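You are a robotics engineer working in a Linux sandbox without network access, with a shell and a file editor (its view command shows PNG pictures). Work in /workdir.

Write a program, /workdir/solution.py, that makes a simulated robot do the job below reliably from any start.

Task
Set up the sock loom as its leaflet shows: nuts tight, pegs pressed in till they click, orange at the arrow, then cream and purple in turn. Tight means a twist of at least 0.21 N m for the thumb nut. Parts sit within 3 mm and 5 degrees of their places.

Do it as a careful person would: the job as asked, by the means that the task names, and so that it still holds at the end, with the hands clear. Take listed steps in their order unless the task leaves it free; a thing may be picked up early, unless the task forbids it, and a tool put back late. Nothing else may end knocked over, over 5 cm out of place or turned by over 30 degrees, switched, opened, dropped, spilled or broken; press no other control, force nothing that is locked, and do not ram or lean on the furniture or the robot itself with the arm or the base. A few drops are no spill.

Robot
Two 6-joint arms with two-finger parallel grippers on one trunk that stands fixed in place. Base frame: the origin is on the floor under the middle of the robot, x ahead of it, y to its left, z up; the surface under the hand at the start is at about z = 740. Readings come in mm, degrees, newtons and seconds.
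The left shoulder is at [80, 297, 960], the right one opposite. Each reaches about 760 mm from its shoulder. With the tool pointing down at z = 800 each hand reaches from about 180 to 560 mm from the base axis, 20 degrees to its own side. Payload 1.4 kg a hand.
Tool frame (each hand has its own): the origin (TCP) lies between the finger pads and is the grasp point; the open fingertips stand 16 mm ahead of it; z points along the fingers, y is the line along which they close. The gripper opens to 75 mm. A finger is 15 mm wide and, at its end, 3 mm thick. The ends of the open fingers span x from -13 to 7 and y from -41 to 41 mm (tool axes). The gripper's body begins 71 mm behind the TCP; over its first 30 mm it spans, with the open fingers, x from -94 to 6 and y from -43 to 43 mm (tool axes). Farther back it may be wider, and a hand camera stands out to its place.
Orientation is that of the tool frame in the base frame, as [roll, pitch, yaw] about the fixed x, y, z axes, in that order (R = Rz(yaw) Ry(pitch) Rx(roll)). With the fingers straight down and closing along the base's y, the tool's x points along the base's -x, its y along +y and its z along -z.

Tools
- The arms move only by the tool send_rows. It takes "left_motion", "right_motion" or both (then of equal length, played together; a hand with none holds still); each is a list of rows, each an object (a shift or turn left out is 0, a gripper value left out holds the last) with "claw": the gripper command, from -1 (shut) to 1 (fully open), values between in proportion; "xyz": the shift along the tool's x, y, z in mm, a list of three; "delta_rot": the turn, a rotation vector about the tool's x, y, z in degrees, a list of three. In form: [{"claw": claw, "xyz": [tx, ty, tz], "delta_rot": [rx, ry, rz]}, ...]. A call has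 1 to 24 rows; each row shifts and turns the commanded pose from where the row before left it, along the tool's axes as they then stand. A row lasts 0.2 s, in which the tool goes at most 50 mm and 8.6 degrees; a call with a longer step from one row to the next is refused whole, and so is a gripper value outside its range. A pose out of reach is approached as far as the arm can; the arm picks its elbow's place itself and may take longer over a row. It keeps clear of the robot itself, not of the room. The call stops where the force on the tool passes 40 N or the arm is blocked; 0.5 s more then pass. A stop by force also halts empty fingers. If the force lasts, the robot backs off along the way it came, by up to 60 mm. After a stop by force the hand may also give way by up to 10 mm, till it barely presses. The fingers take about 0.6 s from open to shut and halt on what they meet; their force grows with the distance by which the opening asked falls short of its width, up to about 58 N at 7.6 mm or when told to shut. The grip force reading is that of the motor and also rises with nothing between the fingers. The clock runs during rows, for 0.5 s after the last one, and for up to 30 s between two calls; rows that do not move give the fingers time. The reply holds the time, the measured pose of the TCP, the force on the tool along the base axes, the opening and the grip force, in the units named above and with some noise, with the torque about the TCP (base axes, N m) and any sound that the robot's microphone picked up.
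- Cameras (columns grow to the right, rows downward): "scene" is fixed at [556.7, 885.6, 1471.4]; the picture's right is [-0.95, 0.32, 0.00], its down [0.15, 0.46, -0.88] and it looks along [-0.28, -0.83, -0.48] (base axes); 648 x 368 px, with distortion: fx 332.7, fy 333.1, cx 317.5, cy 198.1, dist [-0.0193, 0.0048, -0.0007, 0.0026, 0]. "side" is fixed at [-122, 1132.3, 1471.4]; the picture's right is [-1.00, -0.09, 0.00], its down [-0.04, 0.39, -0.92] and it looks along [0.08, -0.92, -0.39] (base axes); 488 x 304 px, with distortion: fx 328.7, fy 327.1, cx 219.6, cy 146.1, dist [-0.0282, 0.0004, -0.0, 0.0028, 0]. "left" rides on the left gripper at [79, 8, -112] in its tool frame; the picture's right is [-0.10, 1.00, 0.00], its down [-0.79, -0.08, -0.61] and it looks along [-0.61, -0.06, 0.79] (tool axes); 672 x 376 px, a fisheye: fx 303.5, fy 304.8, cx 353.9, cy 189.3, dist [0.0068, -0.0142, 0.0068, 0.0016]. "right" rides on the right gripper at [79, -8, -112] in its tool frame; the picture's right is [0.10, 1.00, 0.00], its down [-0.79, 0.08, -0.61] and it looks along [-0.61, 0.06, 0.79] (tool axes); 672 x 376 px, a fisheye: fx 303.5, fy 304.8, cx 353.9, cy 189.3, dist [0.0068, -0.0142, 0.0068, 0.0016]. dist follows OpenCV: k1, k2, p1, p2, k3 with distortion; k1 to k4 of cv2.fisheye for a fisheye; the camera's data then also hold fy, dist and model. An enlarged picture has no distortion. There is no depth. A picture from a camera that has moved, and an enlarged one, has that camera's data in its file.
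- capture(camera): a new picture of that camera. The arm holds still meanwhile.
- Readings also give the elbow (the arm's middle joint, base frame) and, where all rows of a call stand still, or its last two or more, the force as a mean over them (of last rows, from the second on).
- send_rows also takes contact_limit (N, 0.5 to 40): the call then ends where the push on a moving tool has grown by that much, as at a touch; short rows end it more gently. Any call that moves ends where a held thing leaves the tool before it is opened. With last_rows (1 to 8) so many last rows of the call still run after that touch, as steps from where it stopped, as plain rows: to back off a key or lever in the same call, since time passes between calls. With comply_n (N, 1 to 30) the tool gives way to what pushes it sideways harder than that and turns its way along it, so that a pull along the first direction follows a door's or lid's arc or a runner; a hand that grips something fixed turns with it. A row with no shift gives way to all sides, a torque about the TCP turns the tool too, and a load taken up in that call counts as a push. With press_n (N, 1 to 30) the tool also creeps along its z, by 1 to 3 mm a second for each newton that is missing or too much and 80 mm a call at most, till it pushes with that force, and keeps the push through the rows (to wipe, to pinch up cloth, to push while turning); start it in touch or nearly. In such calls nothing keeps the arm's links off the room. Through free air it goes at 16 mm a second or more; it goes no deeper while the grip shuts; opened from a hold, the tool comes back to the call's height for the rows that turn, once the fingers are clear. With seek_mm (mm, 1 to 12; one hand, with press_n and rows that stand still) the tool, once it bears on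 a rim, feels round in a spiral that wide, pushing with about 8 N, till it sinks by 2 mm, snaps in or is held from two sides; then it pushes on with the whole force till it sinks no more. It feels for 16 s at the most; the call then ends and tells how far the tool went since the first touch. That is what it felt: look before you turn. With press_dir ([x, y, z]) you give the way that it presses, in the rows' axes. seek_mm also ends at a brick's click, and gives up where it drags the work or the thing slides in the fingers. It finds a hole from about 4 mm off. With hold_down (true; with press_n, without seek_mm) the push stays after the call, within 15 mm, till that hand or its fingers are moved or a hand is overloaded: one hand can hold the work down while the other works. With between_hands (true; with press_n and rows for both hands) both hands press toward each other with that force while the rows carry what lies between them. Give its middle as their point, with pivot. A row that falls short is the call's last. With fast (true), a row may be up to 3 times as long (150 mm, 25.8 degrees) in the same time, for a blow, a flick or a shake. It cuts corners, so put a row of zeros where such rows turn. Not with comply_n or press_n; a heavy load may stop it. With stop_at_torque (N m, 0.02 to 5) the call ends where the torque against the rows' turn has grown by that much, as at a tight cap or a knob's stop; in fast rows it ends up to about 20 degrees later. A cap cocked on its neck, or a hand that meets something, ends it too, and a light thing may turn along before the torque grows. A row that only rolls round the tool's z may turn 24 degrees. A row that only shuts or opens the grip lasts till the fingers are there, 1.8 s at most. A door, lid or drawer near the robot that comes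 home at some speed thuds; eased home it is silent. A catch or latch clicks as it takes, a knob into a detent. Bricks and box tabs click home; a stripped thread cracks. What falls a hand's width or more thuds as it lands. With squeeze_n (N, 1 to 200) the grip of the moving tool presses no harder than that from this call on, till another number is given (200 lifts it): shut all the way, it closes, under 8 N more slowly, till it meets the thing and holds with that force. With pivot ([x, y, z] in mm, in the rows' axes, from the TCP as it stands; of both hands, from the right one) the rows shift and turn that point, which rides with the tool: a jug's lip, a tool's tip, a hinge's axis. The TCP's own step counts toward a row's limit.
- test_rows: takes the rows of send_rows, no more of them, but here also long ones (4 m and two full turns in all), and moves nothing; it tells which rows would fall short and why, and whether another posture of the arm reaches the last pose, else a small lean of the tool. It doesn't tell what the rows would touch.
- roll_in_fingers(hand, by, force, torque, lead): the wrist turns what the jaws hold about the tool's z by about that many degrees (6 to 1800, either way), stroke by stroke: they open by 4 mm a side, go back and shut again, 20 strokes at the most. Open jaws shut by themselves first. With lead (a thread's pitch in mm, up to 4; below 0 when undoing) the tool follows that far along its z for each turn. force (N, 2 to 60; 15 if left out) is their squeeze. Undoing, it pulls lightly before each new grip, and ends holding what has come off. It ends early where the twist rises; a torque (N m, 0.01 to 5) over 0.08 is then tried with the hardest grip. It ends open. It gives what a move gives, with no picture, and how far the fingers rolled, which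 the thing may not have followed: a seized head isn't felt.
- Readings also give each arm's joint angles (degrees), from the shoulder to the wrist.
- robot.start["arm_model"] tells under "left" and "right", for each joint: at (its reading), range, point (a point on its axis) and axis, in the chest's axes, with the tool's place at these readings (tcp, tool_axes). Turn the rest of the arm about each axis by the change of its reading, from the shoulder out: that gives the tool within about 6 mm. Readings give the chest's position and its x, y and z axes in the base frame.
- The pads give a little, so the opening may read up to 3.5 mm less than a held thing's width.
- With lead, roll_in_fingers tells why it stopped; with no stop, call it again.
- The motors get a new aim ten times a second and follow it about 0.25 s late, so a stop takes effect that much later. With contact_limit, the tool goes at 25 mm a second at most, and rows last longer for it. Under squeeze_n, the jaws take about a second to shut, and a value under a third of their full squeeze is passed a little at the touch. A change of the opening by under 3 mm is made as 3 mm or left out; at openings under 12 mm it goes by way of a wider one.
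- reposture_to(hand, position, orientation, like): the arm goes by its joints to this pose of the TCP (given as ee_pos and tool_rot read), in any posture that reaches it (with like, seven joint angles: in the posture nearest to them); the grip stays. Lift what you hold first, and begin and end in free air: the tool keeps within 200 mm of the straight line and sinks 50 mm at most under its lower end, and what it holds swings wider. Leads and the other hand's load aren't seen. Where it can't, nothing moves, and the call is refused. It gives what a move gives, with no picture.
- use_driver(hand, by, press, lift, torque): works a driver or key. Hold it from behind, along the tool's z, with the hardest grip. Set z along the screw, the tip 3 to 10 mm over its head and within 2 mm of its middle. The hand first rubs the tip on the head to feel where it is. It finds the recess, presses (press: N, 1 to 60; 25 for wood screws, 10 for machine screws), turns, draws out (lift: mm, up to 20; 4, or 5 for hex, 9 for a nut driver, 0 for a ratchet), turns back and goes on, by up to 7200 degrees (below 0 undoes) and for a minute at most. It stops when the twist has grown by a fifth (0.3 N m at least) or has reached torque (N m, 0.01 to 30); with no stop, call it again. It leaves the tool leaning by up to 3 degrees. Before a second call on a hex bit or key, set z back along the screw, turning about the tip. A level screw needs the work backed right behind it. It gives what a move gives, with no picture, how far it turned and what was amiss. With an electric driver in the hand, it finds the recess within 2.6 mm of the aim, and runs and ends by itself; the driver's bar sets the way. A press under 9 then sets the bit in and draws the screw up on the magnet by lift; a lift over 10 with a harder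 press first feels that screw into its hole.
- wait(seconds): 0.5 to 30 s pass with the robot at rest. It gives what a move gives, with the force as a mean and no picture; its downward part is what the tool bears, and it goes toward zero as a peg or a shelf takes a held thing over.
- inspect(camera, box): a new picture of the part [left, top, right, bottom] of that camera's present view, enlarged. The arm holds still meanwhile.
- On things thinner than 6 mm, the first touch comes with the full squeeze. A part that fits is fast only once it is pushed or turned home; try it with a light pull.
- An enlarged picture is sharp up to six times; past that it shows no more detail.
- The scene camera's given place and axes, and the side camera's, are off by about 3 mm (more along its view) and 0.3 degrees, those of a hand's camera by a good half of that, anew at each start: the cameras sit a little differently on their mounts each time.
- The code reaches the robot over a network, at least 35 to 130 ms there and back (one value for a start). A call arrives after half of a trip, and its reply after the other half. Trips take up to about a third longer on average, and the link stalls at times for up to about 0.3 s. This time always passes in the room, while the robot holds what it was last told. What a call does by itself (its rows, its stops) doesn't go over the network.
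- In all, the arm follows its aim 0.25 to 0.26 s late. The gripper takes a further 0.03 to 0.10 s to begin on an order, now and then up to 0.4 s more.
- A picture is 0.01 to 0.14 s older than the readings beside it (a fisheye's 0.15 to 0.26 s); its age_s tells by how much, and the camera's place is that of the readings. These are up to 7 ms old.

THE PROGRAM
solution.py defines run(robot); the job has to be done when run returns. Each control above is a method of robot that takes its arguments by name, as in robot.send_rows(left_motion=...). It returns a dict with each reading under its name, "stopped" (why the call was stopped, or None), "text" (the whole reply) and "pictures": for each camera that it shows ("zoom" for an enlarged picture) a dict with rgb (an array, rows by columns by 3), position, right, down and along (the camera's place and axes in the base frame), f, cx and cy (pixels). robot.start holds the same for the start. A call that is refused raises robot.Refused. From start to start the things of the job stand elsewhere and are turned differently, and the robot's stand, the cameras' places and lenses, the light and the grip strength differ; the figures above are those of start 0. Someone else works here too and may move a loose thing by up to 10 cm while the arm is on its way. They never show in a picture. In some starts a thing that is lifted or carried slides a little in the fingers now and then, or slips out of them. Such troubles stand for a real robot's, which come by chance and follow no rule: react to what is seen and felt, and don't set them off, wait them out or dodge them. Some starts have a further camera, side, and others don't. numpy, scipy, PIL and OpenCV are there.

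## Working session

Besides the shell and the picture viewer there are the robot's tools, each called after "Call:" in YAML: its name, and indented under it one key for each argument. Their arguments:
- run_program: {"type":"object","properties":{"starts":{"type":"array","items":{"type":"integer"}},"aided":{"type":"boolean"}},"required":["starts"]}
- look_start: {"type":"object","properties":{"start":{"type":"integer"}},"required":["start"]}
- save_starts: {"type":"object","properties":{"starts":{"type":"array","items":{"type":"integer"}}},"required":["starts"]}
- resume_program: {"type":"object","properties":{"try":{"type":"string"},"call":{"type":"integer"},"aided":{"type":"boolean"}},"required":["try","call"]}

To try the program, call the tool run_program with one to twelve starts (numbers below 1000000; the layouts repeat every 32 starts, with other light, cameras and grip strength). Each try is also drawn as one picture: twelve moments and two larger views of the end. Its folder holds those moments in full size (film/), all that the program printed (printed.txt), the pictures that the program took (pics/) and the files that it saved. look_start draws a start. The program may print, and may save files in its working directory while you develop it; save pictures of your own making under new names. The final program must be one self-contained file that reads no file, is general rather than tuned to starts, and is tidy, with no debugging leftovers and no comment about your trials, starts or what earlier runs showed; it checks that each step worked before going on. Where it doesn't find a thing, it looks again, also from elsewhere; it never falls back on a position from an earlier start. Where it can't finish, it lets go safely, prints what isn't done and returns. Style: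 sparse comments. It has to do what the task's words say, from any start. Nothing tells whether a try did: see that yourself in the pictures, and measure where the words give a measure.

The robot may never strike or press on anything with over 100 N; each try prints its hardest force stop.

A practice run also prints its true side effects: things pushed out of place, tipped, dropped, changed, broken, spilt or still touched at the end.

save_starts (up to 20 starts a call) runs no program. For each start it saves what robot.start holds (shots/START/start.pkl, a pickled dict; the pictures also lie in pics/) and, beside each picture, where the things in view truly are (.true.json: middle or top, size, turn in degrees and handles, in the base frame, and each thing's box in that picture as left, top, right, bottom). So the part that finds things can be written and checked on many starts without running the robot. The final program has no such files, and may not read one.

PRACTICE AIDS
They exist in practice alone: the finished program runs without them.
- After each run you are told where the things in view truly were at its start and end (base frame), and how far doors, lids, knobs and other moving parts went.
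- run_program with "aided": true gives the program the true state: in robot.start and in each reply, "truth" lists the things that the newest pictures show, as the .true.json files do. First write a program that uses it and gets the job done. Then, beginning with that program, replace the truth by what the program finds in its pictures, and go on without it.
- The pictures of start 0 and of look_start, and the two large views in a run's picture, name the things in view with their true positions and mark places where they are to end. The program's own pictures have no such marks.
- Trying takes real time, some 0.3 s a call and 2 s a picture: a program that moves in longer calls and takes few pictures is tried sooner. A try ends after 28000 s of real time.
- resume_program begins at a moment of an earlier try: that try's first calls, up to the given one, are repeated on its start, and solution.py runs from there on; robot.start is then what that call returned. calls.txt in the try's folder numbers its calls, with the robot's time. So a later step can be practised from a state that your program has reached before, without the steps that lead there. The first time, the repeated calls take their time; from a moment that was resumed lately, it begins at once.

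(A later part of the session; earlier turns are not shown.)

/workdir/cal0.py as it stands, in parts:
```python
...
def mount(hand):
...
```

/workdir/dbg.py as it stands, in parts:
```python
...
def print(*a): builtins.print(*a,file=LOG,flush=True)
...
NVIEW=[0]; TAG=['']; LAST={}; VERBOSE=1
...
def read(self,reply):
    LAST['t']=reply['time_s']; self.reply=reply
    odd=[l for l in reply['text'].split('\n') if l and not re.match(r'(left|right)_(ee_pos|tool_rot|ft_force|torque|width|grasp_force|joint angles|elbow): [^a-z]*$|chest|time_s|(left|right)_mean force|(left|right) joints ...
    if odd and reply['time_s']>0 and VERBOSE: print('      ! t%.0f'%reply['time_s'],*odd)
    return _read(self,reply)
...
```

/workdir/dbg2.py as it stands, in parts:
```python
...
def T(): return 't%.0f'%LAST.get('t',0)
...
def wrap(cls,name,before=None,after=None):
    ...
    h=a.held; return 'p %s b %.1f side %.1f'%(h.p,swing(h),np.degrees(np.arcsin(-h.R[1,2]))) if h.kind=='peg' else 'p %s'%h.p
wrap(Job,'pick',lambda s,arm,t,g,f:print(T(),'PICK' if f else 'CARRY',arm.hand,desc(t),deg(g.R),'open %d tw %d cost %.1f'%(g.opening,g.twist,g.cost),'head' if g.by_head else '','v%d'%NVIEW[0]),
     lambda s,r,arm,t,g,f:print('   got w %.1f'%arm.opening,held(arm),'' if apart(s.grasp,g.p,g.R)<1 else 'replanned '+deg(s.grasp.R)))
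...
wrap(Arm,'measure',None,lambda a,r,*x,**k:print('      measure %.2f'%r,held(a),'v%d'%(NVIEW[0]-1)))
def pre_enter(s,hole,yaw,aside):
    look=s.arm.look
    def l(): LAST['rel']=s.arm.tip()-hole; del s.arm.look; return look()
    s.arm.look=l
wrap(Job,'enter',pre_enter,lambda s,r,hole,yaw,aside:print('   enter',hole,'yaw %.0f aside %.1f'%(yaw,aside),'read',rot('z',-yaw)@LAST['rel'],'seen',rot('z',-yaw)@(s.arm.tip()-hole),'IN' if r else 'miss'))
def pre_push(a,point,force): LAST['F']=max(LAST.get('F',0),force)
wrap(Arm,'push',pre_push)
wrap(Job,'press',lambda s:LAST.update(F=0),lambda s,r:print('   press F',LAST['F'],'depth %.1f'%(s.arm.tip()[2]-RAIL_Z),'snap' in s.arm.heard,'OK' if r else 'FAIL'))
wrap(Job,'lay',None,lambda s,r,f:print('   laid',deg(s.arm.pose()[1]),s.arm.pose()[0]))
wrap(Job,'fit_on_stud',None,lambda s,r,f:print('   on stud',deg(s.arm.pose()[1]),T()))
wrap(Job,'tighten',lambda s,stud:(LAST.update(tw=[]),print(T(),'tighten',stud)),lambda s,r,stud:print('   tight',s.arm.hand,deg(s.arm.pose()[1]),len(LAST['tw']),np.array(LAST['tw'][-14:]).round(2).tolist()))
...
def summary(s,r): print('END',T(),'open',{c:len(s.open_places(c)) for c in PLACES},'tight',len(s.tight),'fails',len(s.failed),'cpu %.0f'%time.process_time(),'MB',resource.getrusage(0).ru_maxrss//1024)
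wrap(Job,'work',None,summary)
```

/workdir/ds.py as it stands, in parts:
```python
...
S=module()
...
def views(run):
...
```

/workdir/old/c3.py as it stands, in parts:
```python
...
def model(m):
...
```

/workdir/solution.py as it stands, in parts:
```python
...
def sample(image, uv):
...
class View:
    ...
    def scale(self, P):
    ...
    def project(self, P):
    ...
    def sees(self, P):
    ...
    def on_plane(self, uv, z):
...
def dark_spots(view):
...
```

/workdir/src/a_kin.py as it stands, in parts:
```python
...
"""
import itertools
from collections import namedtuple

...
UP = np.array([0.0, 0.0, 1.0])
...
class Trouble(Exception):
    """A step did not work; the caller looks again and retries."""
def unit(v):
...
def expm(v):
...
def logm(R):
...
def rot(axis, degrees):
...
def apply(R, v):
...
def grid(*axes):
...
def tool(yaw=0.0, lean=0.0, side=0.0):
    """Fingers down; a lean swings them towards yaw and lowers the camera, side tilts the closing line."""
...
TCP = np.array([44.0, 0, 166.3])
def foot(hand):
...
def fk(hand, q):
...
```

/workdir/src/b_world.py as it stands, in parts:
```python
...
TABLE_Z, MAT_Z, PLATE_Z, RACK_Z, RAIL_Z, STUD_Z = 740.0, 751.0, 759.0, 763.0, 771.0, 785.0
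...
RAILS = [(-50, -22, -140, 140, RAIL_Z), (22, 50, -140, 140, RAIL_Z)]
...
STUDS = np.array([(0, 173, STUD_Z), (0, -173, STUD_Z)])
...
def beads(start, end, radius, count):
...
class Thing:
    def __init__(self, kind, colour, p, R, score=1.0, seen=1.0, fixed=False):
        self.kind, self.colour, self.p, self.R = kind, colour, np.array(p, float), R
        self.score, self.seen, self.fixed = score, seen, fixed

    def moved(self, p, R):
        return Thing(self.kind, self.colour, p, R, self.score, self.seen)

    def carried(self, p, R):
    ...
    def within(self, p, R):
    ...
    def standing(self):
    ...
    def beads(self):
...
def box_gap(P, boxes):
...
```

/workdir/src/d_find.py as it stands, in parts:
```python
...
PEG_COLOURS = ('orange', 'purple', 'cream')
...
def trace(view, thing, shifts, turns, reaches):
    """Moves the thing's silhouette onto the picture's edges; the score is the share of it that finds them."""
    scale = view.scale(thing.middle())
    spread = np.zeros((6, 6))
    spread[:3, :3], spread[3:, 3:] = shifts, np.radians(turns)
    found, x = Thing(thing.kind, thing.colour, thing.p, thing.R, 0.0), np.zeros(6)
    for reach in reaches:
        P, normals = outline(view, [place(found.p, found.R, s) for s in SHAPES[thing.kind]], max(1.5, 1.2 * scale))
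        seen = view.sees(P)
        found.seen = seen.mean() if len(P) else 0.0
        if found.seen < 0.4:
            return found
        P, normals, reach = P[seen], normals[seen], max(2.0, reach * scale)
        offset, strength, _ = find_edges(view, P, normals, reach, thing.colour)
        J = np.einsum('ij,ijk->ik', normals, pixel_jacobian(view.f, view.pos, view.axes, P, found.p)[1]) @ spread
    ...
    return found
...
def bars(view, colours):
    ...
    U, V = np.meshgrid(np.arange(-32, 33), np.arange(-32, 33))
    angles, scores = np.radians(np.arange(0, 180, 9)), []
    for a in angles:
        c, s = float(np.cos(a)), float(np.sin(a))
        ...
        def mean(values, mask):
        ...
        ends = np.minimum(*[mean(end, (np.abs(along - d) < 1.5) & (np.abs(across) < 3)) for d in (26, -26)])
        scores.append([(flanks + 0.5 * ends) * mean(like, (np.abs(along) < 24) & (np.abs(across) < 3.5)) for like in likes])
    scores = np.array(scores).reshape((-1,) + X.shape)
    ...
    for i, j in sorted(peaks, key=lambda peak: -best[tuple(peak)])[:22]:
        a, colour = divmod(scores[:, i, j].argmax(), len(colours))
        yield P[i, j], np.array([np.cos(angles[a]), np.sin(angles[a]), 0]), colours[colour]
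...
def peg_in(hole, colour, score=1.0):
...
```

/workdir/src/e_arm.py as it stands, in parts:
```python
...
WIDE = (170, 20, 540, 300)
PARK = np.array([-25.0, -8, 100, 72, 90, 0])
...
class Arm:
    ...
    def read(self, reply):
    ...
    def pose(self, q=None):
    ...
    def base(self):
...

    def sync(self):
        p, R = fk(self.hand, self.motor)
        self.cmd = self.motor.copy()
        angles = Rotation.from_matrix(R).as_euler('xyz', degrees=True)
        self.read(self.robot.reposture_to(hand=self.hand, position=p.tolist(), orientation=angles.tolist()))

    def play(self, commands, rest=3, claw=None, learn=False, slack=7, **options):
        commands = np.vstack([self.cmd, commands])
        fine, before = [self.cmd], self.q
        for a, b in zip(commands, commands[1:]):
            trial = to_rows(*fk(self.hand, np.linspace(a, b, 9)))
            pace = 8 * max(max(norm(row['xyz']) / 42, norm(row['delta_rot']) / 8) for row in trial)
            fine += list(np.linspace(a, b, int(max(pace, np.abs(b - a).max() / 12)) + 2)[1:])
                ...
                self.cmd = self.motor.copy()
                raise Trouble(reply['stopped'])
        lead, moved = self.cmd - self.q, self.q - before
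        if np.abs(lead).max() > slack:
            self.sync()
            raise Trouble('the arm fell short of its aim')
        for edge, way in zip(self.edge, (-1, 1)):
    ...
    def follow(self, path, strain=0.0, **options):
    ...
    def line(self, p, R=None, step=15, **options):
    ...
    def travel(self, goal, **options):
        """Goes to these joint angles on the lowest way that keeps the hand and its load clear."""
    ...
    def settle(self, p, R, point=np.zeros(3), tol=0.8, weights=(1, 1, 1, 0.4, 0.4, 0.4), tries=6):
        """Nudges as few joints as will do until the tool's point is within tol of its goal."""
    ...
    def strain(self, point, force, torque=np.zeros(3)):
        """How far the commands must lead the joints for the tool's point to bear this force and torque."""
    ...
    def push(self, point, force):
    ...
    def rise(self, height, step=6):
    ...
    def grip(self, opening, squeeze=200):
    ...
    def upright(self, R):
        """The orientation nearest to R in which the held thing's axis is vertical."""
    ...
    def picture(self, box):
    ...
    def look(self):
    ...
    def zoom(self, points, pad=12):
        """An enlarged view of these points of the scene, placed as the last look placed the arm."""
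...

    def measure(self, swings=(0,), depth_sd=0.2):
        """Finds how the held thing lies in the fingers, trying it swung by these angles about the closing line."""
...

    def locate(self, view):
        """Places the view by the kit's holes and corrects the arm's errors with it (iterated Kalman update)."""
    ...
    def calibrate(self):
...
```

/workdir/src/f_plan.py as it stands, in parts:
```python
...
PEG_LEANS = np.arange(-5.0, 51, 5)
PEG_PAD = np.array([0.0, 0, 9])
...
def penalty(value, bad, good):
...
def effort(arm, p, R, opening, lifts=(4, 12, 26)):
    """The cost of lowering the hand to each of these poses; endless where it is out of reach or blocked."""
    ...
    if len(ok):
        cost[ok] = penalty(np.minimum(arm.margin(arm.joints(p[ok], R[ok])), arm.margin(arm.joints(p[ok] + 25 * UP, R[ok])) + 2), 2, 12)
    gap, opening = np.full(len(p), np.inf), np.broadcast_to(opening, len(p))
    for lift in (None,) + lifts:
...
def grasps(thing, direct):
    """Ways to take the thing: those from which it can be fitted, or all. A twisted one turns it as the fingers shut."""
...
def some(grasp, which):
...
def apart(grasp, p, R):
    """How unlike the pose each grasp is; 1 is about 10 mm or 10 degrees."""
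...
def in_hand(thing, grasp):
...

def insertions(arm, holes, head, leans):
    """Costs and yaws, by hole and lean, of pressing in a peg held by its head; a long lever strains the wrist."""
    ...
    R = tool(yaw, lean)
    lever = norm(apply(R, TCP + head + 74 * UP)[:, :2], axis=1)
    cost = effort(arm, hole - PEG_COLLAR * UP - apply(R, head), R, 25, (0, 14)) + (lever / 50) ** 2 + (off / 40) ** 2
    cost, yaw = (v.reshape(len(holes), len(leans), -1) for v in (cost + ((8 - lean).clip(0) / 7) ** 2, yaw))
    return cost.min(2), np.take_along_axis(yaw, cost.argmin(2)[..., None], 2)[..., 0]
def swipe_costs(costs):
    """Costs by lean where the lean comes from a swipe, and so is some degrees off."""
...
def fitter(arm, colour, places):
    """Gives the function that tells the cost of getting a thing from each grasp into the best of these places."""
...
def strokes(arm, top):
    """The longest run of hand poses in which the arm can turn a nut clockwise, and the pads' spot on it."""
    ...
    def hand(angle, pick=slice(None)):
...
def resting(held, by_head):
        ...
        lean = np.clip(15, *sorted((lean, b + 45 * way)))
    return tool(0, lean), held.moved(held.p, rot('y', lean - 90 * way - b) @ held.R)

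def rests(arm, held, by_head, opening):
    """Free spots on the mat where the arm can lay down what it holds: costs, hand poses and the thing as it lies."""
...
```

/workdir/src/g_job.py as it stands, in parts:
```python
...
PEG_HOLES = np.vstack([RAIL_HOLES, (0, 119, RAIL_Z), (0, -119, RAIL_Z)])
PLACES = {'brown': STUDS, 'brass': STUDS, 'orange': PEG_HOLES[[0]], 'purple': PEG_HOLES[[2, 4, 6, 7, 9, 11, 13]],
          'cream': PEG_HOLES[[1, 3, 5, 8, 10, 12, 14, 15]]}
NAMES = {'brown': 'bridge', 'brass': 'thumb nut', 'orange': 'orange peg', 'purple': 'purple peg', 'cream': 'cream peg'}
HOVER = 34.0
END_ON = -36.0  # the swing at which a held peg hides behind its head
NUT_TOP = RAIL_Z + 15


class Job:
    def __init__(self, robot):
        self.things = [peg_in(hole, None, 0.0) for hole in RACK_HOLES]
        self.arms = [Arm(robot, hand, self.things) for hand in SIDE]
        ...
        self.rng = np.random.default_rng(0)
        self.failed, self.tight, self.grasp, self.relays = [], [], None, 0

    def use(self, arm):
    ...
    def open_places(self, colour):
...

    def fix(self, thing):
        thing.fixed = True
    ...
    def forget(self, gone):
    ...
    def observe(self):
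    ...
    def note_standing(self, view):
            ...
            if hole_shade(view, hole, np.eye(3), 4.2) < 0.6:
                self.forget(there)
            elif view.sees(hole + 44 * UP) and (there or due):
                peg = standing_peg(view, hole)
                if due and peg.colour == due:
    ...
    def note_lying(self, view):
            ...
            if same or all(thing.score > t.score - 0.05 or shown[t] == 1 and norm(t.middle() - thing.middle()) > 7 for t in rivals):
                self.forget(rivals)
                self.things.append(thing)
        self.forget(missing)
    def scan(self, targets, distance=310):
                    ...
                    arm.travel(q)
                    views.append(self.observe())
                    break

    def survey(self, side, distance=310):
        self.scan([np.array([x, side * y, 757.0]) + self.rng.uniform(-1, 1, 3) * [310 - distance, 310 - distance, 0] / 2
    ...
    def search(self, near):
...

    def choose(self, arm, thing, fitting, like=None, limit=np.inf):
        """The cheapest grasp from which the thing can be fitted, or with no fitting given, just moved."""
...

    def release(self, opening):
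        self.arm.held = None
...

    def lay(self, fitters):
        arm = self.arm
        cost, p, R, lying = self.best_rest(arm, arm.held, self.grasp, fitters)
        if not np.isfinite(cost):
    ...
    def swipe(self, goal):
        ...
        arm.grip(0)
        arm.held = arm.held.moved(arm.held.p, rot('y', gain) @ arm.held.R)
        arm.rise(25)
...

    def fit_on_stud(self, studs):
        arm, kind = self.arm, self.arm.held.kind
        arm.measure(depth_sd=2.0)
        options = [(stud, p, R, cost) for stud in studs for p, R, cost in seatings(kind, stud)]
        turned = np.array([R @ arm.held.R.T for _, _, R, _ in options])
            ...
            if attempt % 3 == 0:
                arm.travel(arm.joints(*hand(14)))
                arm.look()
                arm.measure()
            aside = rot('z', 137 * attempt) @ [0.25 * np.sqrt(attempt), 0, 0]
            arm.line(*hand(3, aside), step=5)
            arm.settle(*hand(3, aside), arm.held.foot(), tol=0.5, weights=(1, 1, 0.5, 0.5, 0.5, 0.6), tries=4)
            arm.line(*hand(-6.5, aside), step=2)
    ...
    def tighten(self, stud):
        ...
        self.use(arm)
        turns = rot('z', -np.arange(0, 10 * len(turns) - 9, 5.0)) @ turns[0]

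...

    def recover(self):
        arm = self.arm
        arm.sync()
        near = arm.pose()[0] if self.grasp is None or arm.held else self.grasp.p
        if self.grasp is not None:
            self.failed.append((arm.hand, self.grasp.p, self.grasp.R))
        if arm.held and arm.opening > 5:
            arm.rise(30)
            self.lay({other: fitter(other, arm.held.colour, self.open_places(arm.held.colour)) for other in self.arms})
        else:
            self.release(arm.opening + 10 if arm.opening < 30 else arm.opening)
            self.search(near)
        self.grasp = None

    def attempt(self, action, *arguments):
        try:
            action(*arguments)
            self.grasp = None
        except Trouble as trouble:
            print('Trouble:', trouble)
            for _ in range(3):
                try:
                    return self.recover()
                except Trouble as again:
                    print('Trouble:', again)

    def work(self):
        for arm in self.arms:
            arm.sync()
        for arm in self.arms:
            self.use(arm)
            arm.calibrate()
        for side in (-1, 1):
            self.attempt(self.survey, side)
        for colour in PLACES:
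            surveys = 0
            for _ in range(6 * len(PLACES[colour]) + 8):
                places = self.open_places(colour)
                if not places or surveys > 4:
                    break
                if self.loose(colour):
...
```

View /workdir/v/a.png

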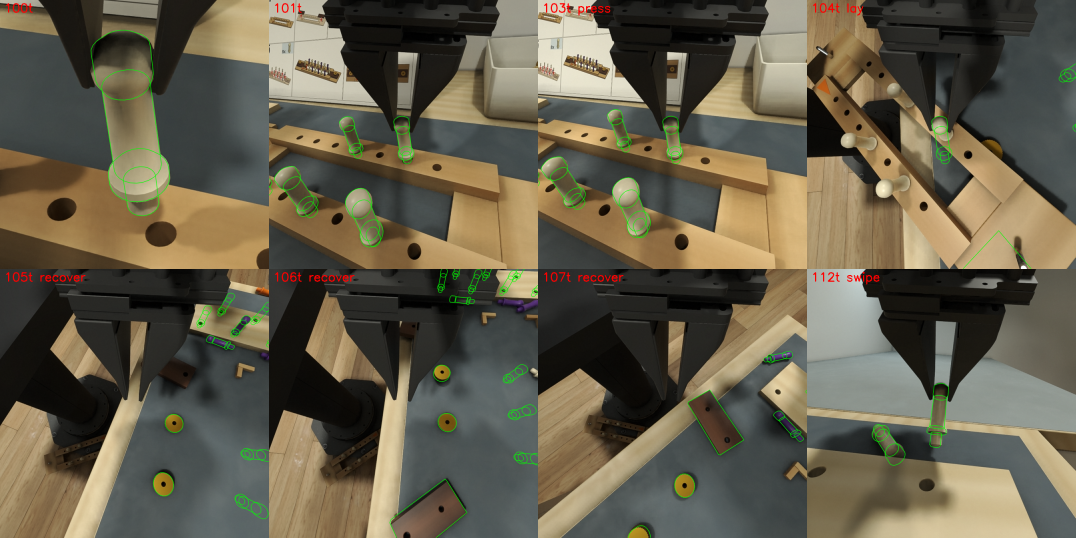

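```bash
cd /workdir
cp -r src old/src_ctx7a && python3 - <<'E'
def sub(f,a,b):
    s=open(f).read(); assert s.count(a)==1,(f,a,s.count(a)); open(f,'w').write(s.replace(a,b))
def between(f,a,b,new):
    s=open(f).read(); i=s.index(a); j=s.index(b,i) if b else len(s); open(f,'w').write(s[:i]+new+s[j:])
B,D,E_,F,G=['src/'+n for n in ('b_world.py','d_find.py','e_arm.py','f_plan.py','g_job.py')]
sub(B,'''score=1.0, seen=1.0, fixed=False):
        self.kind, self.colour, self.p, self.R = kind, colour, np.array(p, float), R
        self.score, self.seen, self.fixed = score, seen, fixed

    def moved(self, p, R):
        return Thing(self.kind, self.colour, p, R, self.score, self.seen)
''','''score=1.0, seen=1.0, refused=()):
        self.kind, self.colour, self.p, self.R = kind, colour, np.array(p, float), R
        self.score, self.seen, self.refused, self.fixed = score, seen, refused, False

    def moved(self, p, R):
        return Thing(self.kind, self.colour, p, R, self.score, self.seen, self.refused)

    def swung(self, degrees):
        return self.moved(self.p, rot('y', degrees) @ self.R)
''')
sub(D,"Thing(thing.kind, thing.colour, thing.p, thing.R, 0.0), np.zeros(6)\n","thing.moved(thing.p, thing.R), np.zeros(6)\n    found.score = 0.0\n")
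sub(D,"angles, scores = np.radians(np.arange(0, 180, 9)), []\n    for a in angles:","angles, best, which = np.radians(np.arange(0, 180, 9)), np.zeros(X.shape, np.float32), np.zeros(X.shape + (2,), int)\n    for turn, a in enumerate(angles):")
between(D,"        scores.append([(flanks","    peaks = ",'''        for colour, like in enumerate(likes):
            score = (flanks + 0.5 * ends) * mean(like, (np.abs(along) < 24) & (np.abs(across) < 3.5))
            which[score > best] = turn, colour
            best = np.maximum(best, score)
''')
sub(D,"a, colour = divmod(scores[:, i, j].argmax(), len(colours))","a, colour = which[i, j]")

between(E_,"    def sync(self):","    def play(",'''    def sync(self):
        """Makes the commanded pose the measured one; where that is refused, the two are close already."""
        p, R = fk(self.hand, self.motor)
        self.cmd = self.motor.copy()
        angles = Rotation.from_matrix(R).as_euler('xyz', degrees=True)
        with contextlib.suppress(self.robot.Refused):
            self.read(self.robot.reposture_to(hand=self.hand, position=p.tolist(), orientation=angles.tolist()))

''')
sub('src/a_kin.py','import itertools\n','import contextlib\nimport itertools\n')
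sub(E_,'''                raise Trouble(reply['stopped'])
''','''                raise Trouble(reply['stopped'])
            if 'out of reach' in reply['text']:
                self.sync()
                raise Trouble('the pose is out of reach')
''')
between(E_,"    def measure(self","    def locate(",'''    def measure(self, swings=(0,), depth_sd=0.2, view=None):
        """Finds how the held thing lies in the fingers, trying it swung by these angles about the closing line."""
        (p, R), held = self.pose(), self.held
        sides = np.radians((0, 7, -7) if len(swings) > 1 and held.kind == 'peg' else (0,))
        guesses = [held.moved(held.p, expm(np.cross(held.R[:, 2], [0, side, 0])) @ held.R).swung(swing).carried(p, R)
                   for swing in swings for side in sides]
        view = view or self.zoom(np.vstack([guess.beads()[:, :3] for guess in guesses]), 14)
        sight = unit(held.p - self.mount[0])
        shifts = R @ (2 * np.eye(3) + (depth_sd - 2) * np.outer(sight, sight))
        turns = R * ((4, 12, 4) if held.kind == 'peg' else (2, 4, 2))
        found = max((trace(view, guess, shifts, turns, (5, 3, 1.5, 0.8, 0.5, 0.4)) for guess in guesses), key=lambda t: t.score)
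        if found.score > CLEAR_FIT:
            self.held = found.within(p, R)
        return found.score

    def comes_free(self):
        """Lifts the load a little and tells whether the loom, which lies loose, stayed behind."""
        before = self.look()
        P = self.tip() * [1, 1, 0] + np.stack(grid(range(-60, 61), range(-60, 61), [RAIL_Z]), -1)
        spheres = self.held.carried(*self.pose()).beads()
        beside = (norm(before.project(P)[:, None] - before.project(spheres[:, :3]), axis=2).min(1) > 11 * before.scale(self.tip()))
        self.rise(8, step=2)
        after = self.picture(WIDE)
        p, R = self.pose()
        after.pos, after.axes = p + R @ self.mount[0], R @ self.mount[1]
        P = P[beside & before.sees(P) & after.sees(P) & (box_gap(P, np.array(RAILS, float)) < 4)]
        old, new = (cv2.GaussianBlur(np.hypot(*np.gradient(np.log(view.rgb + 14).mean(2))), (0, 0), 2) for view in (before, after))
        stayed, followed = (np.abs(sample(new, view.project(P)) - sample(old, before.project(P))).sum() for view in (after, before))
        return stayed <= 1.1 * followed

''')
sub(E_,"PARK = ","CLEAR_FIT = 0.7\nPARK = ")
sub(E_,"max(norm(row['xyz']) / 42, norm(row['delta_rot']) / 8)","max(norm(row['xyz']) / 42, norm(row['delta_rot']) / 8.2)")

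sub(F,'''        cost[ok] = penalty(np.minimum(arm.margin(arm.joints(p[ok], R[ok])), arm.margin(arm.joints(p[ok] + 25 * UP, R[ok])) + 2), 2, 12)
''','''        q = arm.joints(p[ok], R[ok])
        margin = np.minimum(arm.margin(q), arm.margin(arm.joints(p[ok] + 25 * UP, R[ok])) + 2)
        cost[ok] = np.maximum(penalty(margin, 2, 12), 1.3 * penalty(q[:, 2], 36, 82))
''')
sub(F,"cost + ((8 - lean).clip(0) / 7) ** 2, yaw))","cost + penalty(lean, -12, 10), yaw))")
sub(F,"held.moved(held.p, rot('y', lean - 90 * way - b) @ held.R)","held.swung(lean - 90 * way - b)")

sub(G,'''HOVER = 34.0''','''HOVER = 34.0
STROKE_STEP = 7.5''')
sub(G,'''

class Job:''','''

def part(hole):
    """Which part a peg hole is in: 0 for the rails, 1 or -1 for a bridge."""
    return int(np.sign(hole[1])) if abs(hole[0]) < 10 else 0


def nearest(places, point):
    return min(places, key=lambda place: norm((place - point)[:2]))


def in_loom(peg):
    tip = peg.foot()
    return peg.standing() and norm((nearest(PEG_HOLES, tip) - tip)[:2]) < 9 and tip[2] < RAIL_Z


class Job:''')
sub(G,'''        self.failed, self.tight, self.grasp, self.relays = [], [], None, 0
''','''        self.troubles = Trouble, robot.Refused
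        self.failed, self.tight, self.presses, self.unclicked = [], [], [], []
        self.grasp, self.relays, self.fitters = None, 0, {}
''')
sub(G,'''    def fix(self, thing):''','''    def places_for(self, thing):
        """Pegs that look alike click either in the rails or in a bridge, so each tries the rails first."""
        places = self.open_places(thing.colour)
        if thing.kind != 'peg':
            return places
        untried = [hole for hole in places if part(hole) not in thing.refused] or places
        return [hole for hole in untried if not part(hole)] or untried

    def fix(self, thing):''')
sub(G,'''                    self.forget(there)
                    self.things.append(peg)
''','''                    peg.refused = sum((t.refused for t in there), ())
                    self.forget(there)
                    self.things.append(peg)
''')
sub(G,'''                self.forget(rivals)
''','''                thing.refused = sum((t.refused for t in rivals if t.colour == thing.colour), ())
                self.forget(rivals)
''')
between(G,"    def choose(self","    def release(",'''    def fitting(self, arm, thing):
        key = arm.hand, thing.colour, thing.refused
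        if key not in self.fitters:
            self.fitters[key] = fitter(arm, thing.colour, self.places_for(thing))
        return self.fitters[key]

    def choose(self, arm, thing, direct, like=None, limit=np.inf):
        """The cheapest grasp from which the thing can be fitted directly, or else just moved."""
        grasp = grasps(thing, direct)
        grasp = some(grasp, grasp.cost < limit)
        cost = grasp.cost + sum(7 * np.exp(-(apart(grasp, p, R) / 2) ** 2) for hand, p, R in self.failed if hand == arm.hand)
        cost = cost + effort(arm, grasp.p, grasp.R, grasp.opening)
        if thing.kind == 'peg' and in_loom(thing):
            cost = cost + (lever(grasp.R, PEG_PAD) / 35) ** 2
        elif direct and np.isfinite(cost).any():
            ok = np.argsort(cost)[:min(np.isfinite(cost).sum(), 250)]
            cost, rest = np.full(len(cost), np.inf), cost[ok] + self.fitting(arm, thing)(thing, some(grasp, ok))
            cost[ok] = rest
        stay = 0 if like is None else 4 * apart(grasp, like.p, like.R)
        return some(grasp._replace(cost=cost), (cost + stay).argmin())

    def best_rest(self, arm, held, grasp):
        """Where to lay the thing down so that one of the arms can fit it from there."""
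        cost, p, R, lying = rests(arm, held, grasp.by_head, grasp.opening)
        middle = np.mean([other.base()[1] for other in self.arms])
        best = np.inf, None, None, None
        for k in np.argsort(cost + 2.5 * self.rng.gumbel(size=len(cost)))[:50]:
            if cost[k] < best[0]:
                there = lying.carried(p[k], R[k])
                onward = min(self.choose(other, there, True, limit=1.5).cost for other in self.arms)
                total = cost[k] + min(onward, 60 + abs(there.p[1] - middle) / 20)
                best = min(best, (total, p[k], R[k], lying), key=lambda option: option[0])
        return best

    def advance(self, colour):
        """Fits one thing of this colour, or brings one to where it can be fitted from."""
        self.fitters.clear()
        things = [t for t in self.loose(colour) if in_loom(t)] or self.loose(colour)
        ways = [(self.choose(arm, t, True), arm, t) for t in things for arm in self.arms]
        ways.sort(key=lambda way: way[0].cost + (way[1] is not self.arm) - 5 * min(way[2].score, 0.8) - 5 * bool(way[2].refused))
        for grasp, arm, thing in ways:
            cost, direct = grasp.cost, True
            for carrier in self.arms if cost > 22 and not in_loom(thing) else ():
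                carry = self.choose(carrier, thing, False)
                if carry.cost + 12 < cost:
                    total = carry.cost + self.best_rest(carrier, in_hand(thing, carry), carry)[0] + 6 + 5 * self.relays
                    if total < cost:
                        cost, grasp, arm, direct = total, carry, carrier, False
            if np.isfinite(cost):
                break
        else:
            raise Trouble('no %s can be taken' % NAMES[colour])
        self.take(arm, thing, grasp, direct)
        self.relays = 0 if direct else self.relays + 1
        if in_loom(thing) and self.seat(nearest(PEG_HOLES, thing.p)):
            return
        arm.rise(14, step=4)
        arm.rise(16)
        if not direct:
            self.lay()
        elif thing.kind == 'peg':
            self.fit_peg()
        else:
            self.fit_on_stud()

    # -- handling

    def take(self, arm, thing, grasp, direct):
        self.use(arm)
        for _ in range(4):
            self.grasp = grasp
            if abs(arm.opening - max(grasp.opening, 48)) > 3:
                arm.grip(max(grasp.opening, 48))
            arm.travel(arm.joints(grasp.p + HOVER * UP, grasp.R))
            self.observe()
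            near = [t for t in self.loose(thing.colour) if norm(t.middle() - thing.middle()) < 25 and in_loom(t) == in_loom(thing)]
            if not near:
                raise Trouble('the %s is not where it was' % NAMES[thing.colour])
            thing = min(near, key=lambda t: norm(t.middle() - thing.middle()))
            grasp = self.choose(arm, thing, direct, grasp)
            if not np.isfinite(grasp.cost):
                raise Trouble('the %s cannot be taken as planned' % NAMES[thing.colour])
            if apart(grasp, self.grasp.p, self.grasp.R) < 1.6:
                break
        else:
            raise Trouble('no steady plan for the grasp')
        self.grasp = grasp
        arm.line(grasp.p + 17 * UP, grasp.R, step=8, claw=grasp.opening)
        arm.settle(grasp.p + 17 * UP, grasp.R, PEG_PAD, tol=1.0, tries=3)
        arm.line(grasp.p + 0.7 * UP, grasp.R, step=2.5)
        if norm(arm.settle(grasp.p, grasp.R, PEG_PAD, tol=0.9, tries=3)[:3]) > 3.5:
            raise Trouble('the fingers do not get down')
        p, R = arm.pose()
        arm.grip(0, 25)
        if not 7 < arm.opening < grasp.opening - 3:
            raise Trouble('the fingers did not shut on the %s' % NAMES[thing.colour])
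        self.forget([thing])
        arm.held = in_hand(thing, grasp._replace(p=p, R=R))

    def check_load(self, depth_sd=0.2):
        arm = self.arm
        swings = range(-45, 46, 15) if arm.held.kind == 'peg' else (-14, 0, 14)
        if arm.measure(depth_sd=depth_sd) < 0.85 and arm.measure(swings, 2.0) < CLEAR_FIT:
            raise Trouble('the %s is not to be made out in the fingers' % NAMES[arm.held.colour])

''')
sub(F,'''def insertions(arm''','''def lever(R, head):
    """How far a peg held by its head stands out sideways from the wrist."""
    return norm(apply(R, TCP + head + 74 * UP)[..., :2], axis=-1)


def insertions(arm''')
sub(F,"    lever = norm(apply(R, TCP + head + 74 * UP)[:, :2], axis=1)\n","")
sub(F,"(lever / 50) ** 2","(lever(R, head) / 55) ** 2")
sub(G,"    def lay(self, fitters):\n        arm = self.arm\n        cost, p, R, lying = self.best_rest(arm, arm.held, self.grasp, fitters)","    def lay(self):\n        arm = self.arm\n        cost, p, R, lying = self.best_rest(arm, arm.held, self.grasp)")
between(G,"        arm.held = arm.held.moved(arm.held.p, rot('y', gain)","    def fit_on_stud(",'''        arm.held = arm.held.swung(gain)
        arm.rise(25)
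        found = arm.measure(np.linspace(-gain, 15 * np.sign(gain), 7), 2.0) > CLEAR_FIT
        if not found or swing(arm.held) < -22:
            arm.held = arm.held.swung(END_ON - swing(arm.held) if gain > 0 else 0)
            raise Trouble('the peg is not to be made out in the fingers')

    def aim(self, last):
        """Swings the peg until a hole can take it; gives that hole and the hand's yaw, or None if none is in reach."""
        arm, holes = self.arm, self.places_for(self.arm.held)
        for swipes in range(5):
            cost, yaw = insertions(arm, holes, arm.held.p, [swing(arm.held)])
            swiped = swipe_costs(insertions(arm, holes, arm.held.p, PEG_LEANS)[0].min(0))
            if cost.min() < swiped.min() + 3 + 2 * swipes or not np.isfinite(swiped.min()) or swipes == 4:
                break
            self.swipe(PEG_LEANS[swiped.argmin()])
        k = np.argmin(cost[:, 0] - [2 * np.array_equal(hole, last) for hole in holes])
        return (holes[k], yaw[k, 0]) if np.isfinite(cost[k, 0]) else (None, None)

    def fit_peg(self):
        arm, hole, offset = self.arm, None, np.zeros(2)
        for attempt in range(14):
            last, (hole, yaw) = hole, self.aim(hole)
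            if hole is None:
                return self.lay()
            again, b = np.array_equal(hole, last), swing(arm.held)
            R = arm.upright(tool(yaw, b))
            arm.travel(arm.joints(hole + (15 if again else 21) * UP - R @ arm.held.foot(), R), claw=0, squeeze_n=200)
            view = arm.look()
            self.check_load()
            if abs(swing(arm.held) - b) > 6:
                continue
            spot = min([hole] + list(view.on_plane(dark_spots(view)[:, :2], RAIL_Z)), key=lambda P: 2.5 if P is hole else norm(P - hole))
            offset = offset * again + (attempt > 2) * self.rng.normal(0, 0.5, 2)
            off = self.enter(spot, yaw, offset)
            if off is not None:
                offset = np.clip(0.6 * offset - (0.3, 0.5) * np.clip(off[:2], -3, 3), -1.6, 1.6)
            elif self.seat(spot):
                return
            arm.line(arm.pose()[0] + (RAIL_Z + 12 - arm.tip()[2]) * UP, step=4)
        raise Trouble('the peg does not go in')

    def enter(self, hole, yaw, offset):
        """Lands the tip tilted beyond the hole, drags it in and straightens it; gives how far off it is, unless it sank."""
        arm, axes = self.arm, rot('z', yaw)
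        out, across, _ = axes.T
        R, tip, t = arm.upright(tool(yaw, swing(arm.held))), arm.held.foot(), np.linspace(0, 1, 5)[1:, None]
        leaning, shift = expm(-across * np.radians(8) * (1 - np.vstack([0, t]))) @ R, axes[:, :2] @ offset
        start = hole + shift + 2 * out - leaning[0] @ tip
        arm.heard = ''
        arm.line(start + 8 * UP, leaning[0], step=6, rest=0)
        arm.line(start + 3 * UP, leaning[0], step=2.5)
        arm.settle(start + 3 * UP, leaning[0], tip, tol=0.7, weights=(1, 1, 0.5, 0.3, 0.3, 0.1), tries=4)
        arm.line(start - 2 * UP, leaning[0], step=2)
        drag = arm.joints(start - 2 * UP - t * (6 * out + 2 * UP), leaning[[0] * 4])
        straighten = arm.joints(hole + (1 - t) * shift - (4 + 3 * t) * UP - (4 - 3 * t) * out - leaning[1:] @ tip, leaning[1:])
        arm.follow(np.vstack([drag, straighten]), arm.strain(tip, -2 * UP))
        held, view = arm.held, arm.look()
        seen = arm.measure(view=view) > 0.6
        off = (arm.tip() - hole) @ axes
        arm.held = arm.held if off[2] > -5 else held
        sunk = 'snap' in arm.heard or off[2] < -1.7 and norm(off[:2]) < 3.2 and (seen or off[2] < -7)
        return None if sunk else off

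    def press(self, hole):
        """Pushes harder and harder until the peg clicks; tells whether it slid down with nothing to hold it."""
        arm = self.arm
        tip, R, loose = arm.held.foot(), arm.pose()[1], False
        most = min(31, 18 / np.abs(arm.strain(tip, UP)).max())
        for force in np.r_[4:most:4, most]:
            if 'snap' in arm.heard or loose and force > 16:
                break
            arm.push(tip, force)
            off = arm.tip() - hole
            loose = loose or force <= 8 and off[2] < -8.5 - force / 5
            if norm(logm(arm.pose()[1] @ R.T)) > 0.2 or norm(off[:2]) > 5 + force / 3 or off[2] < -16 - force / 2:
                break
        arm.push(tip, force / 3)
        arm.push(tip, 0)
        return loose

    def seat(self, hole):
        """Presses the peg home, or leaves it for a fresh grip. False if it has drawn it out, as this part does not hold it."""
        arm, key = self.arm, tuple(nearest(PEG_HOLES, hole))
        if key in self.presses:
            arm.heard = ''
            arm.grip(0)
        loose = self.press(hole)
        self.presses.append(key)
        peg, hopeless = peg_in(hole, arm.held.colour), self.presses.count(key) > 5 or len(arm.held.refused) > 4
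        if 'snap' not in arm.heard and not hopeless and (loose or self.presses.count(key) > 2):
            if arm.comes_free():
                arm.held.refused += (part(hole),)
                self.presses = [other for other in self.presses if other != key]
                self.fitters.clear()
                return False
            arm.line(arm.pose()[0] - 9 * UP, step=2)
        peg.refused, peg.fixed = arm.held.refused, 'snap' in arm.heard or hopeless
        if hopeless and 'snap' not in arm.heard:
            self.unclicked.append(peg)
        if not peg.fixed:
            peg.p, peg.score = peg.p + 3 * UP, 0.5
        self.things.append(peg)
        self.release(25)
        return True

''')
sub(G,'''    def fit_on_stud(self, studs):
        arm, kind = self.arm, self.arm.held.kind
        arm.measure(depth_sd=2.0)
        options = [(stud, p, R, cost) for stud in studs for''','''    def fit_on_stud(self):
        arm, kind = self.arm, self.arm.held.kind
        self.check_load(2.0)
        options = [(stud, p, R, cost) for stud in self.places_for(arm.held) for''')
sub(G,'''                arm.travel(arm.joints(*hand(14)))
                arm.look()
                arm.measure()
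''','''                arm.travel(arm.joints(*hand(14 if attempt else 20)))
                arm.look()
                self.check_load()
''')
sub(G,"            arm.line(*hand(3, aside), step=5)\n","            arm.line(*hand(3, aside), step=3)\n")
between(G,"        turns = rot('z', -np.arange(0, 10 * len","    def recover(",'''        turns = rot('z', -np.arange(0, 10 * len(turns) - 9, STROKE_STEP / 2)) @ turns[0]

        def joints(steps, lift=0.0):
            return arm.joints(nut.p + (lift - 5) * UP - turns[steps] @ pad, turns[steps])

        arm.grip(44)
        arm.travel(joints(0, 25))
        arm.look()
        arm.line(nut.p - 5 * UP - turns[0] @ pad, turns[0], step=3)
        readings, total, strained = [], 0, 0
        while total < 12 * 360:
            arm.settle(nut.p - 5 * UP - turns[0] @ pad, turns[0], pad, tol=1.4, tries=3)
            arm.grip(0, 48 if strained else 28)
            if not 22 < arm.opening < 31:
                raise Trouble('the fingers missed the nut')
            k = 0
            while k < len(turns) - 2:
                steps = np.arange(k, min(k + (2 if strained else 25 if total < 4 * 360 else 11), len(turns)), 1 if strained else 2)[1:]
                turned = (steps[-1] - k) * STROKE_STEP / 2
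                nut.p[2] = max(NUT_TOP, nut.p[2] - turned / 360)
                arm.follow(joints(steps), slack=10, rest=1)
                k, total = steps[-1], total + turned
                twist = arm.twist - (np.percentile(readings, 40) if len(readings) > 4 else 0.15)
                if twist > TIGHT and strained:
                    self.tight.append(tuple(stud))
                    nut.p[2] = NUT_TOP
                    arm.play([arm.motor], rest=2)
                    return self.release(44)
                if twist > 0.12 and not strained:
                    arm.grip(0, 48)
                strained = 6 if twist > 0.12 else max(strained - 1, 0)
                readings += [arm.twist] * (not strained)
            arm.grip(44)
            arm.follow(joints(np.r_[k:0:-2, 0]))
        raise Trouble('the nut does not tighten')

''')
sub(G,"NUT_TOP = RAIL_Z + 15\n","NUT_TOP = RAIL_Z + 15\nTIGHT = 0.38  # N m over the free-running twist, with a margin for the joints' friction\n")
between(G,"    def recover(",None,'''    def recover(self):
        arm = self.arm
        arm.sync()
        self.fitters.clear()
        near = arm.pose()[0] if self.grasp is None or arm.held else self.grasp.p
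        if self.grasp is not None:
            self.failed.append((arm.hand, self.grasp.p, self.grasp.R))
        if arm.held and arm.opening > 5:
            tip = arm.tip()
            on_loom = np.all(np.abs(tip[:2]) < (50, 200)) and tip[2] < (RAIL_Z - 1 if arm.held.kind == 'peg' else STUD_Z - 1)
            if not on_loom or arm.comes_free():
                arm.rise(12, step=3)
                arm.rise(20)
                arm.sync()
                return self.lay()
            arm.line(arm.pose()[0] - 9 * UP, step=2)
        self.release(arm.opening + 10 if arm.opening < 30 else arm.opening)
        arm.sync()
        self.search(near)

    def attempt(self, action, *arguments):
        """Runs one step, and after trouble gets the hand empty and clear again."""
        for step in [lambda: action(*arguments)] + [self.recover] * 4:
            try:
                step()
                break
            except self.troubles as trouble:
                print('Trouble:', trouble)
        self.grasp = None if self.arm.held is None else self.grasp
        return self.arm.held is None

    def get_ready(self):
        for arm in self.arms:
            arm.sync()
        for arm in self.arms:
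            self.use(arm)
            arm.calibrate()

    def complete(self, colour):
        """Fills all places of this colour; tells whether that worked."""
        searches = 0
        for _ in range(6 * len(PLACES[colour]) + 10):
            slack = [stud for stud in STUDS if colour == 'brass' and tuple(stud) not in self.tight
                     and not any(np.array_equal(stud, place) for place in self.open_places(colour))]
            if slack:
                step = self.tighten, slack[0]
            elif not self.open_places(colour):
                return True
            elif self.loose(colour):
                step = self.advance, colour
            elif searches < 6:
                searches += 1
                step = self.survey, (1, -1)[(colour == 'cream') == searches % 2], 260
            else:
                break
            if not self.attempt(*step):
                break
        return False

    def review(self):
        """Looks over the loom and reopens the place of any peg whose hole shows empty."""
        for y in (-80, 80):
            for view in self.scan([np.array([0.0, y, RAIL_Z])], 270):
                spots = view.on_plane(dark_spots(view)[:, :2], RAIL_Z)
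                self.forget([t for t in self.things if t.fixed and t.kind == 'peg' and np.any(norm((spots - t.p)[:, :2], axis=1) < 2)])

    def work(self):
        for _ in range(3):
            try:
                self.get_ready()
                break
            except self.troubles as trouble:
                print('Trouble:', trouble)
        else:
            return
        for side in (-1, 1):
            self.attempt(self.survey, side)
        if all(self.complete(colour) for colour in PLACES):
            self.attempt(self.review)
            all(self.complete(colour) for colour in PEG_COLOURS)

    def finish(self):
        arm = self.arm
        for step in ([lambda: self.release(arm.opening + 12)] if arm.held else []) + [lambda: arm.travel(PARK)]:
            with contextlib.suppress(*self.troubles):
                step()
        missing = ['%d x %s not fitted' % (len(self.open_places(c)), NAMES[c]) for c in PLACES if self.open_places(c)]
        missing += ['a thumb nut not tight'] * (2 - len(self.tight)) + ['a %s did not click' % NAMES[t.colour] for t in self.unclicked]
        print('Not done: ' + '; '.join(missing) if missing else 'The loom is set up.')


def run(robot):
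    job = Job(robot)
    job.work()
    job.finish()
''')
sub(G,'''                    views.append(self.observe())
                    break
''','''                    views.append(self.observe())
                    break
        return views
''')
# tracing
s=open('dbg2.py').read()
s=s.replace("wrap(Job,'pick',","wrap(Job,'take',").replace("lambda s,r,f:print('   laid'","lambda s,r:print('   laid'").replace("lambda s,r,f:print('   on stud'","lambda s,r:print('   on stud'")
i=s.index("def pre_enter"); j=s.index("def pre_push")
s=s[:i]+'''def post_enter(s,r,hole,yaw,o): print('   enter',hole[:2],'yaw %.0f q2 %.0f'%(yaw,s.arm.q[2]),o,'seen',rot('z',-yaw)@(s.arm.tip()-hole),'IN' if r is None else 'miss')
wrap(Job,'enter',None,post_enter)
wrap(Arm,'comes_free',None,lambda a,r:print('   comes_free',r,'v%d'%(NVIEW[0]-1)))
wrap(Job,'review',None,lambda s,r:print(T(),'review v%d'%NVIEW[0]))
'''+s[j:]
i=s.index("wrap(Job,'press'"); j=s.index("wrap(Job,'lay'")
s=s[:i]+'''wrap(Job,'press',lambda s,h:LAST.update(F=0),lambda s,r,h:print('   press F %.0f'%LAST['F'],'depth %.1f'%(s.arm.tip()[2]-RAIL_Z),'SNAP' if 'snap' in s.arm.heard else 'LOOSE' if r else 'STUCK',s.arm.held.refused))
'''+s[j:]
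s=s.replace("wrap(Job,'work',None,summary)","wrap(Job,'finish',None,summary)")
open('dbg2.py','w').write(s)
s=open('dbg.py').read().replace("chest|time_s|","chest|time_s|stops so far|"); open('dbg.py','w').write(s)
E
./build.sh dbg.py dbg2.py; python3 -m pyflakes solution.py 2>/dev/null | head; cat > t4.py <<'E'
from t1 import *
for o in ((440,-90),(590,-40),(590,-240),(440,-240),(390,-40),(540,-190)):
    j=job(o); C=[]
    for k,h in enumerate(S.PEG_HOLES):
        j.things[:]=[S.peg_in(x,'cream') for i,x in enumerate(S.PEG_HOLES) if i!=k]
        c=np.array([S.insertions(a,[h],S.PEG_PAD,S.PEG_LEANS)[0][0] for a in j.arms]); a,l=np.unravel_index(c.argmin(),c.shape)
        C.append('%s%.0f:%.0f'%('LR'[a],S.PEG_LEANS[l],c.min()))
    j.things[:]=[]
    print(o,*C,'| strokes',[max(round(S.strokes(a,s+S.UP)[0]) for a in j.arms) for s in S.STUDS])
E
python3 t4.py
```

```text
(440, -90) R15:0 R10:0 R10:0 R10:0 R10:0 R10:0 R10:0 R25:1 R20:1 R15:1 R15:0 R15:0 R10:0 R10:0 L15:0 R10:0 | strokes [18, 18]
(590, -40) L30:4 L35:5 R35:5 R30:4 R30:3 R30:3 R25:2 L45:8 L45:9 R50:10 R45:8 R40:7 R40:6 R40:6 L35:5 R30:3 | strokes [6, 7]
(590, -240) R25:2 R25:1 R20:1 R20:1 R20:1 R20:1 R20:1 R35:5 R35:5 R35:4 R35:4 R35:4 R35:4 R35:4 R30:4 R25:2 | strokes [4, 7]
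(440, -240) R10:0 R10:0 R10:0 R10:0 R10:0 R10:0 R10:0 R10:0 R10:0 R10:0 R10:0 R10:0 R10:0 R10:0 R10:0 R10:0 | strokes [18, 18]
(390, -40) R15:0 L10:0 L10:0 L15:0 R10:0 R10:0 R10:0 L10:0 L15:0 R15:0 R10:0 R10:0 R10:0 R10:0 L10:0 R10:0 | strokes [18, 18]
(540, -190) R20:1 R15:1 R15:0 R15:0 R15:0 R15:0 R10:0 R30:3 R30:3 R25:2 R25:2 R25:2 R25:2 R25:2 R25:2 R20:1 | strokes [6, 15]
```

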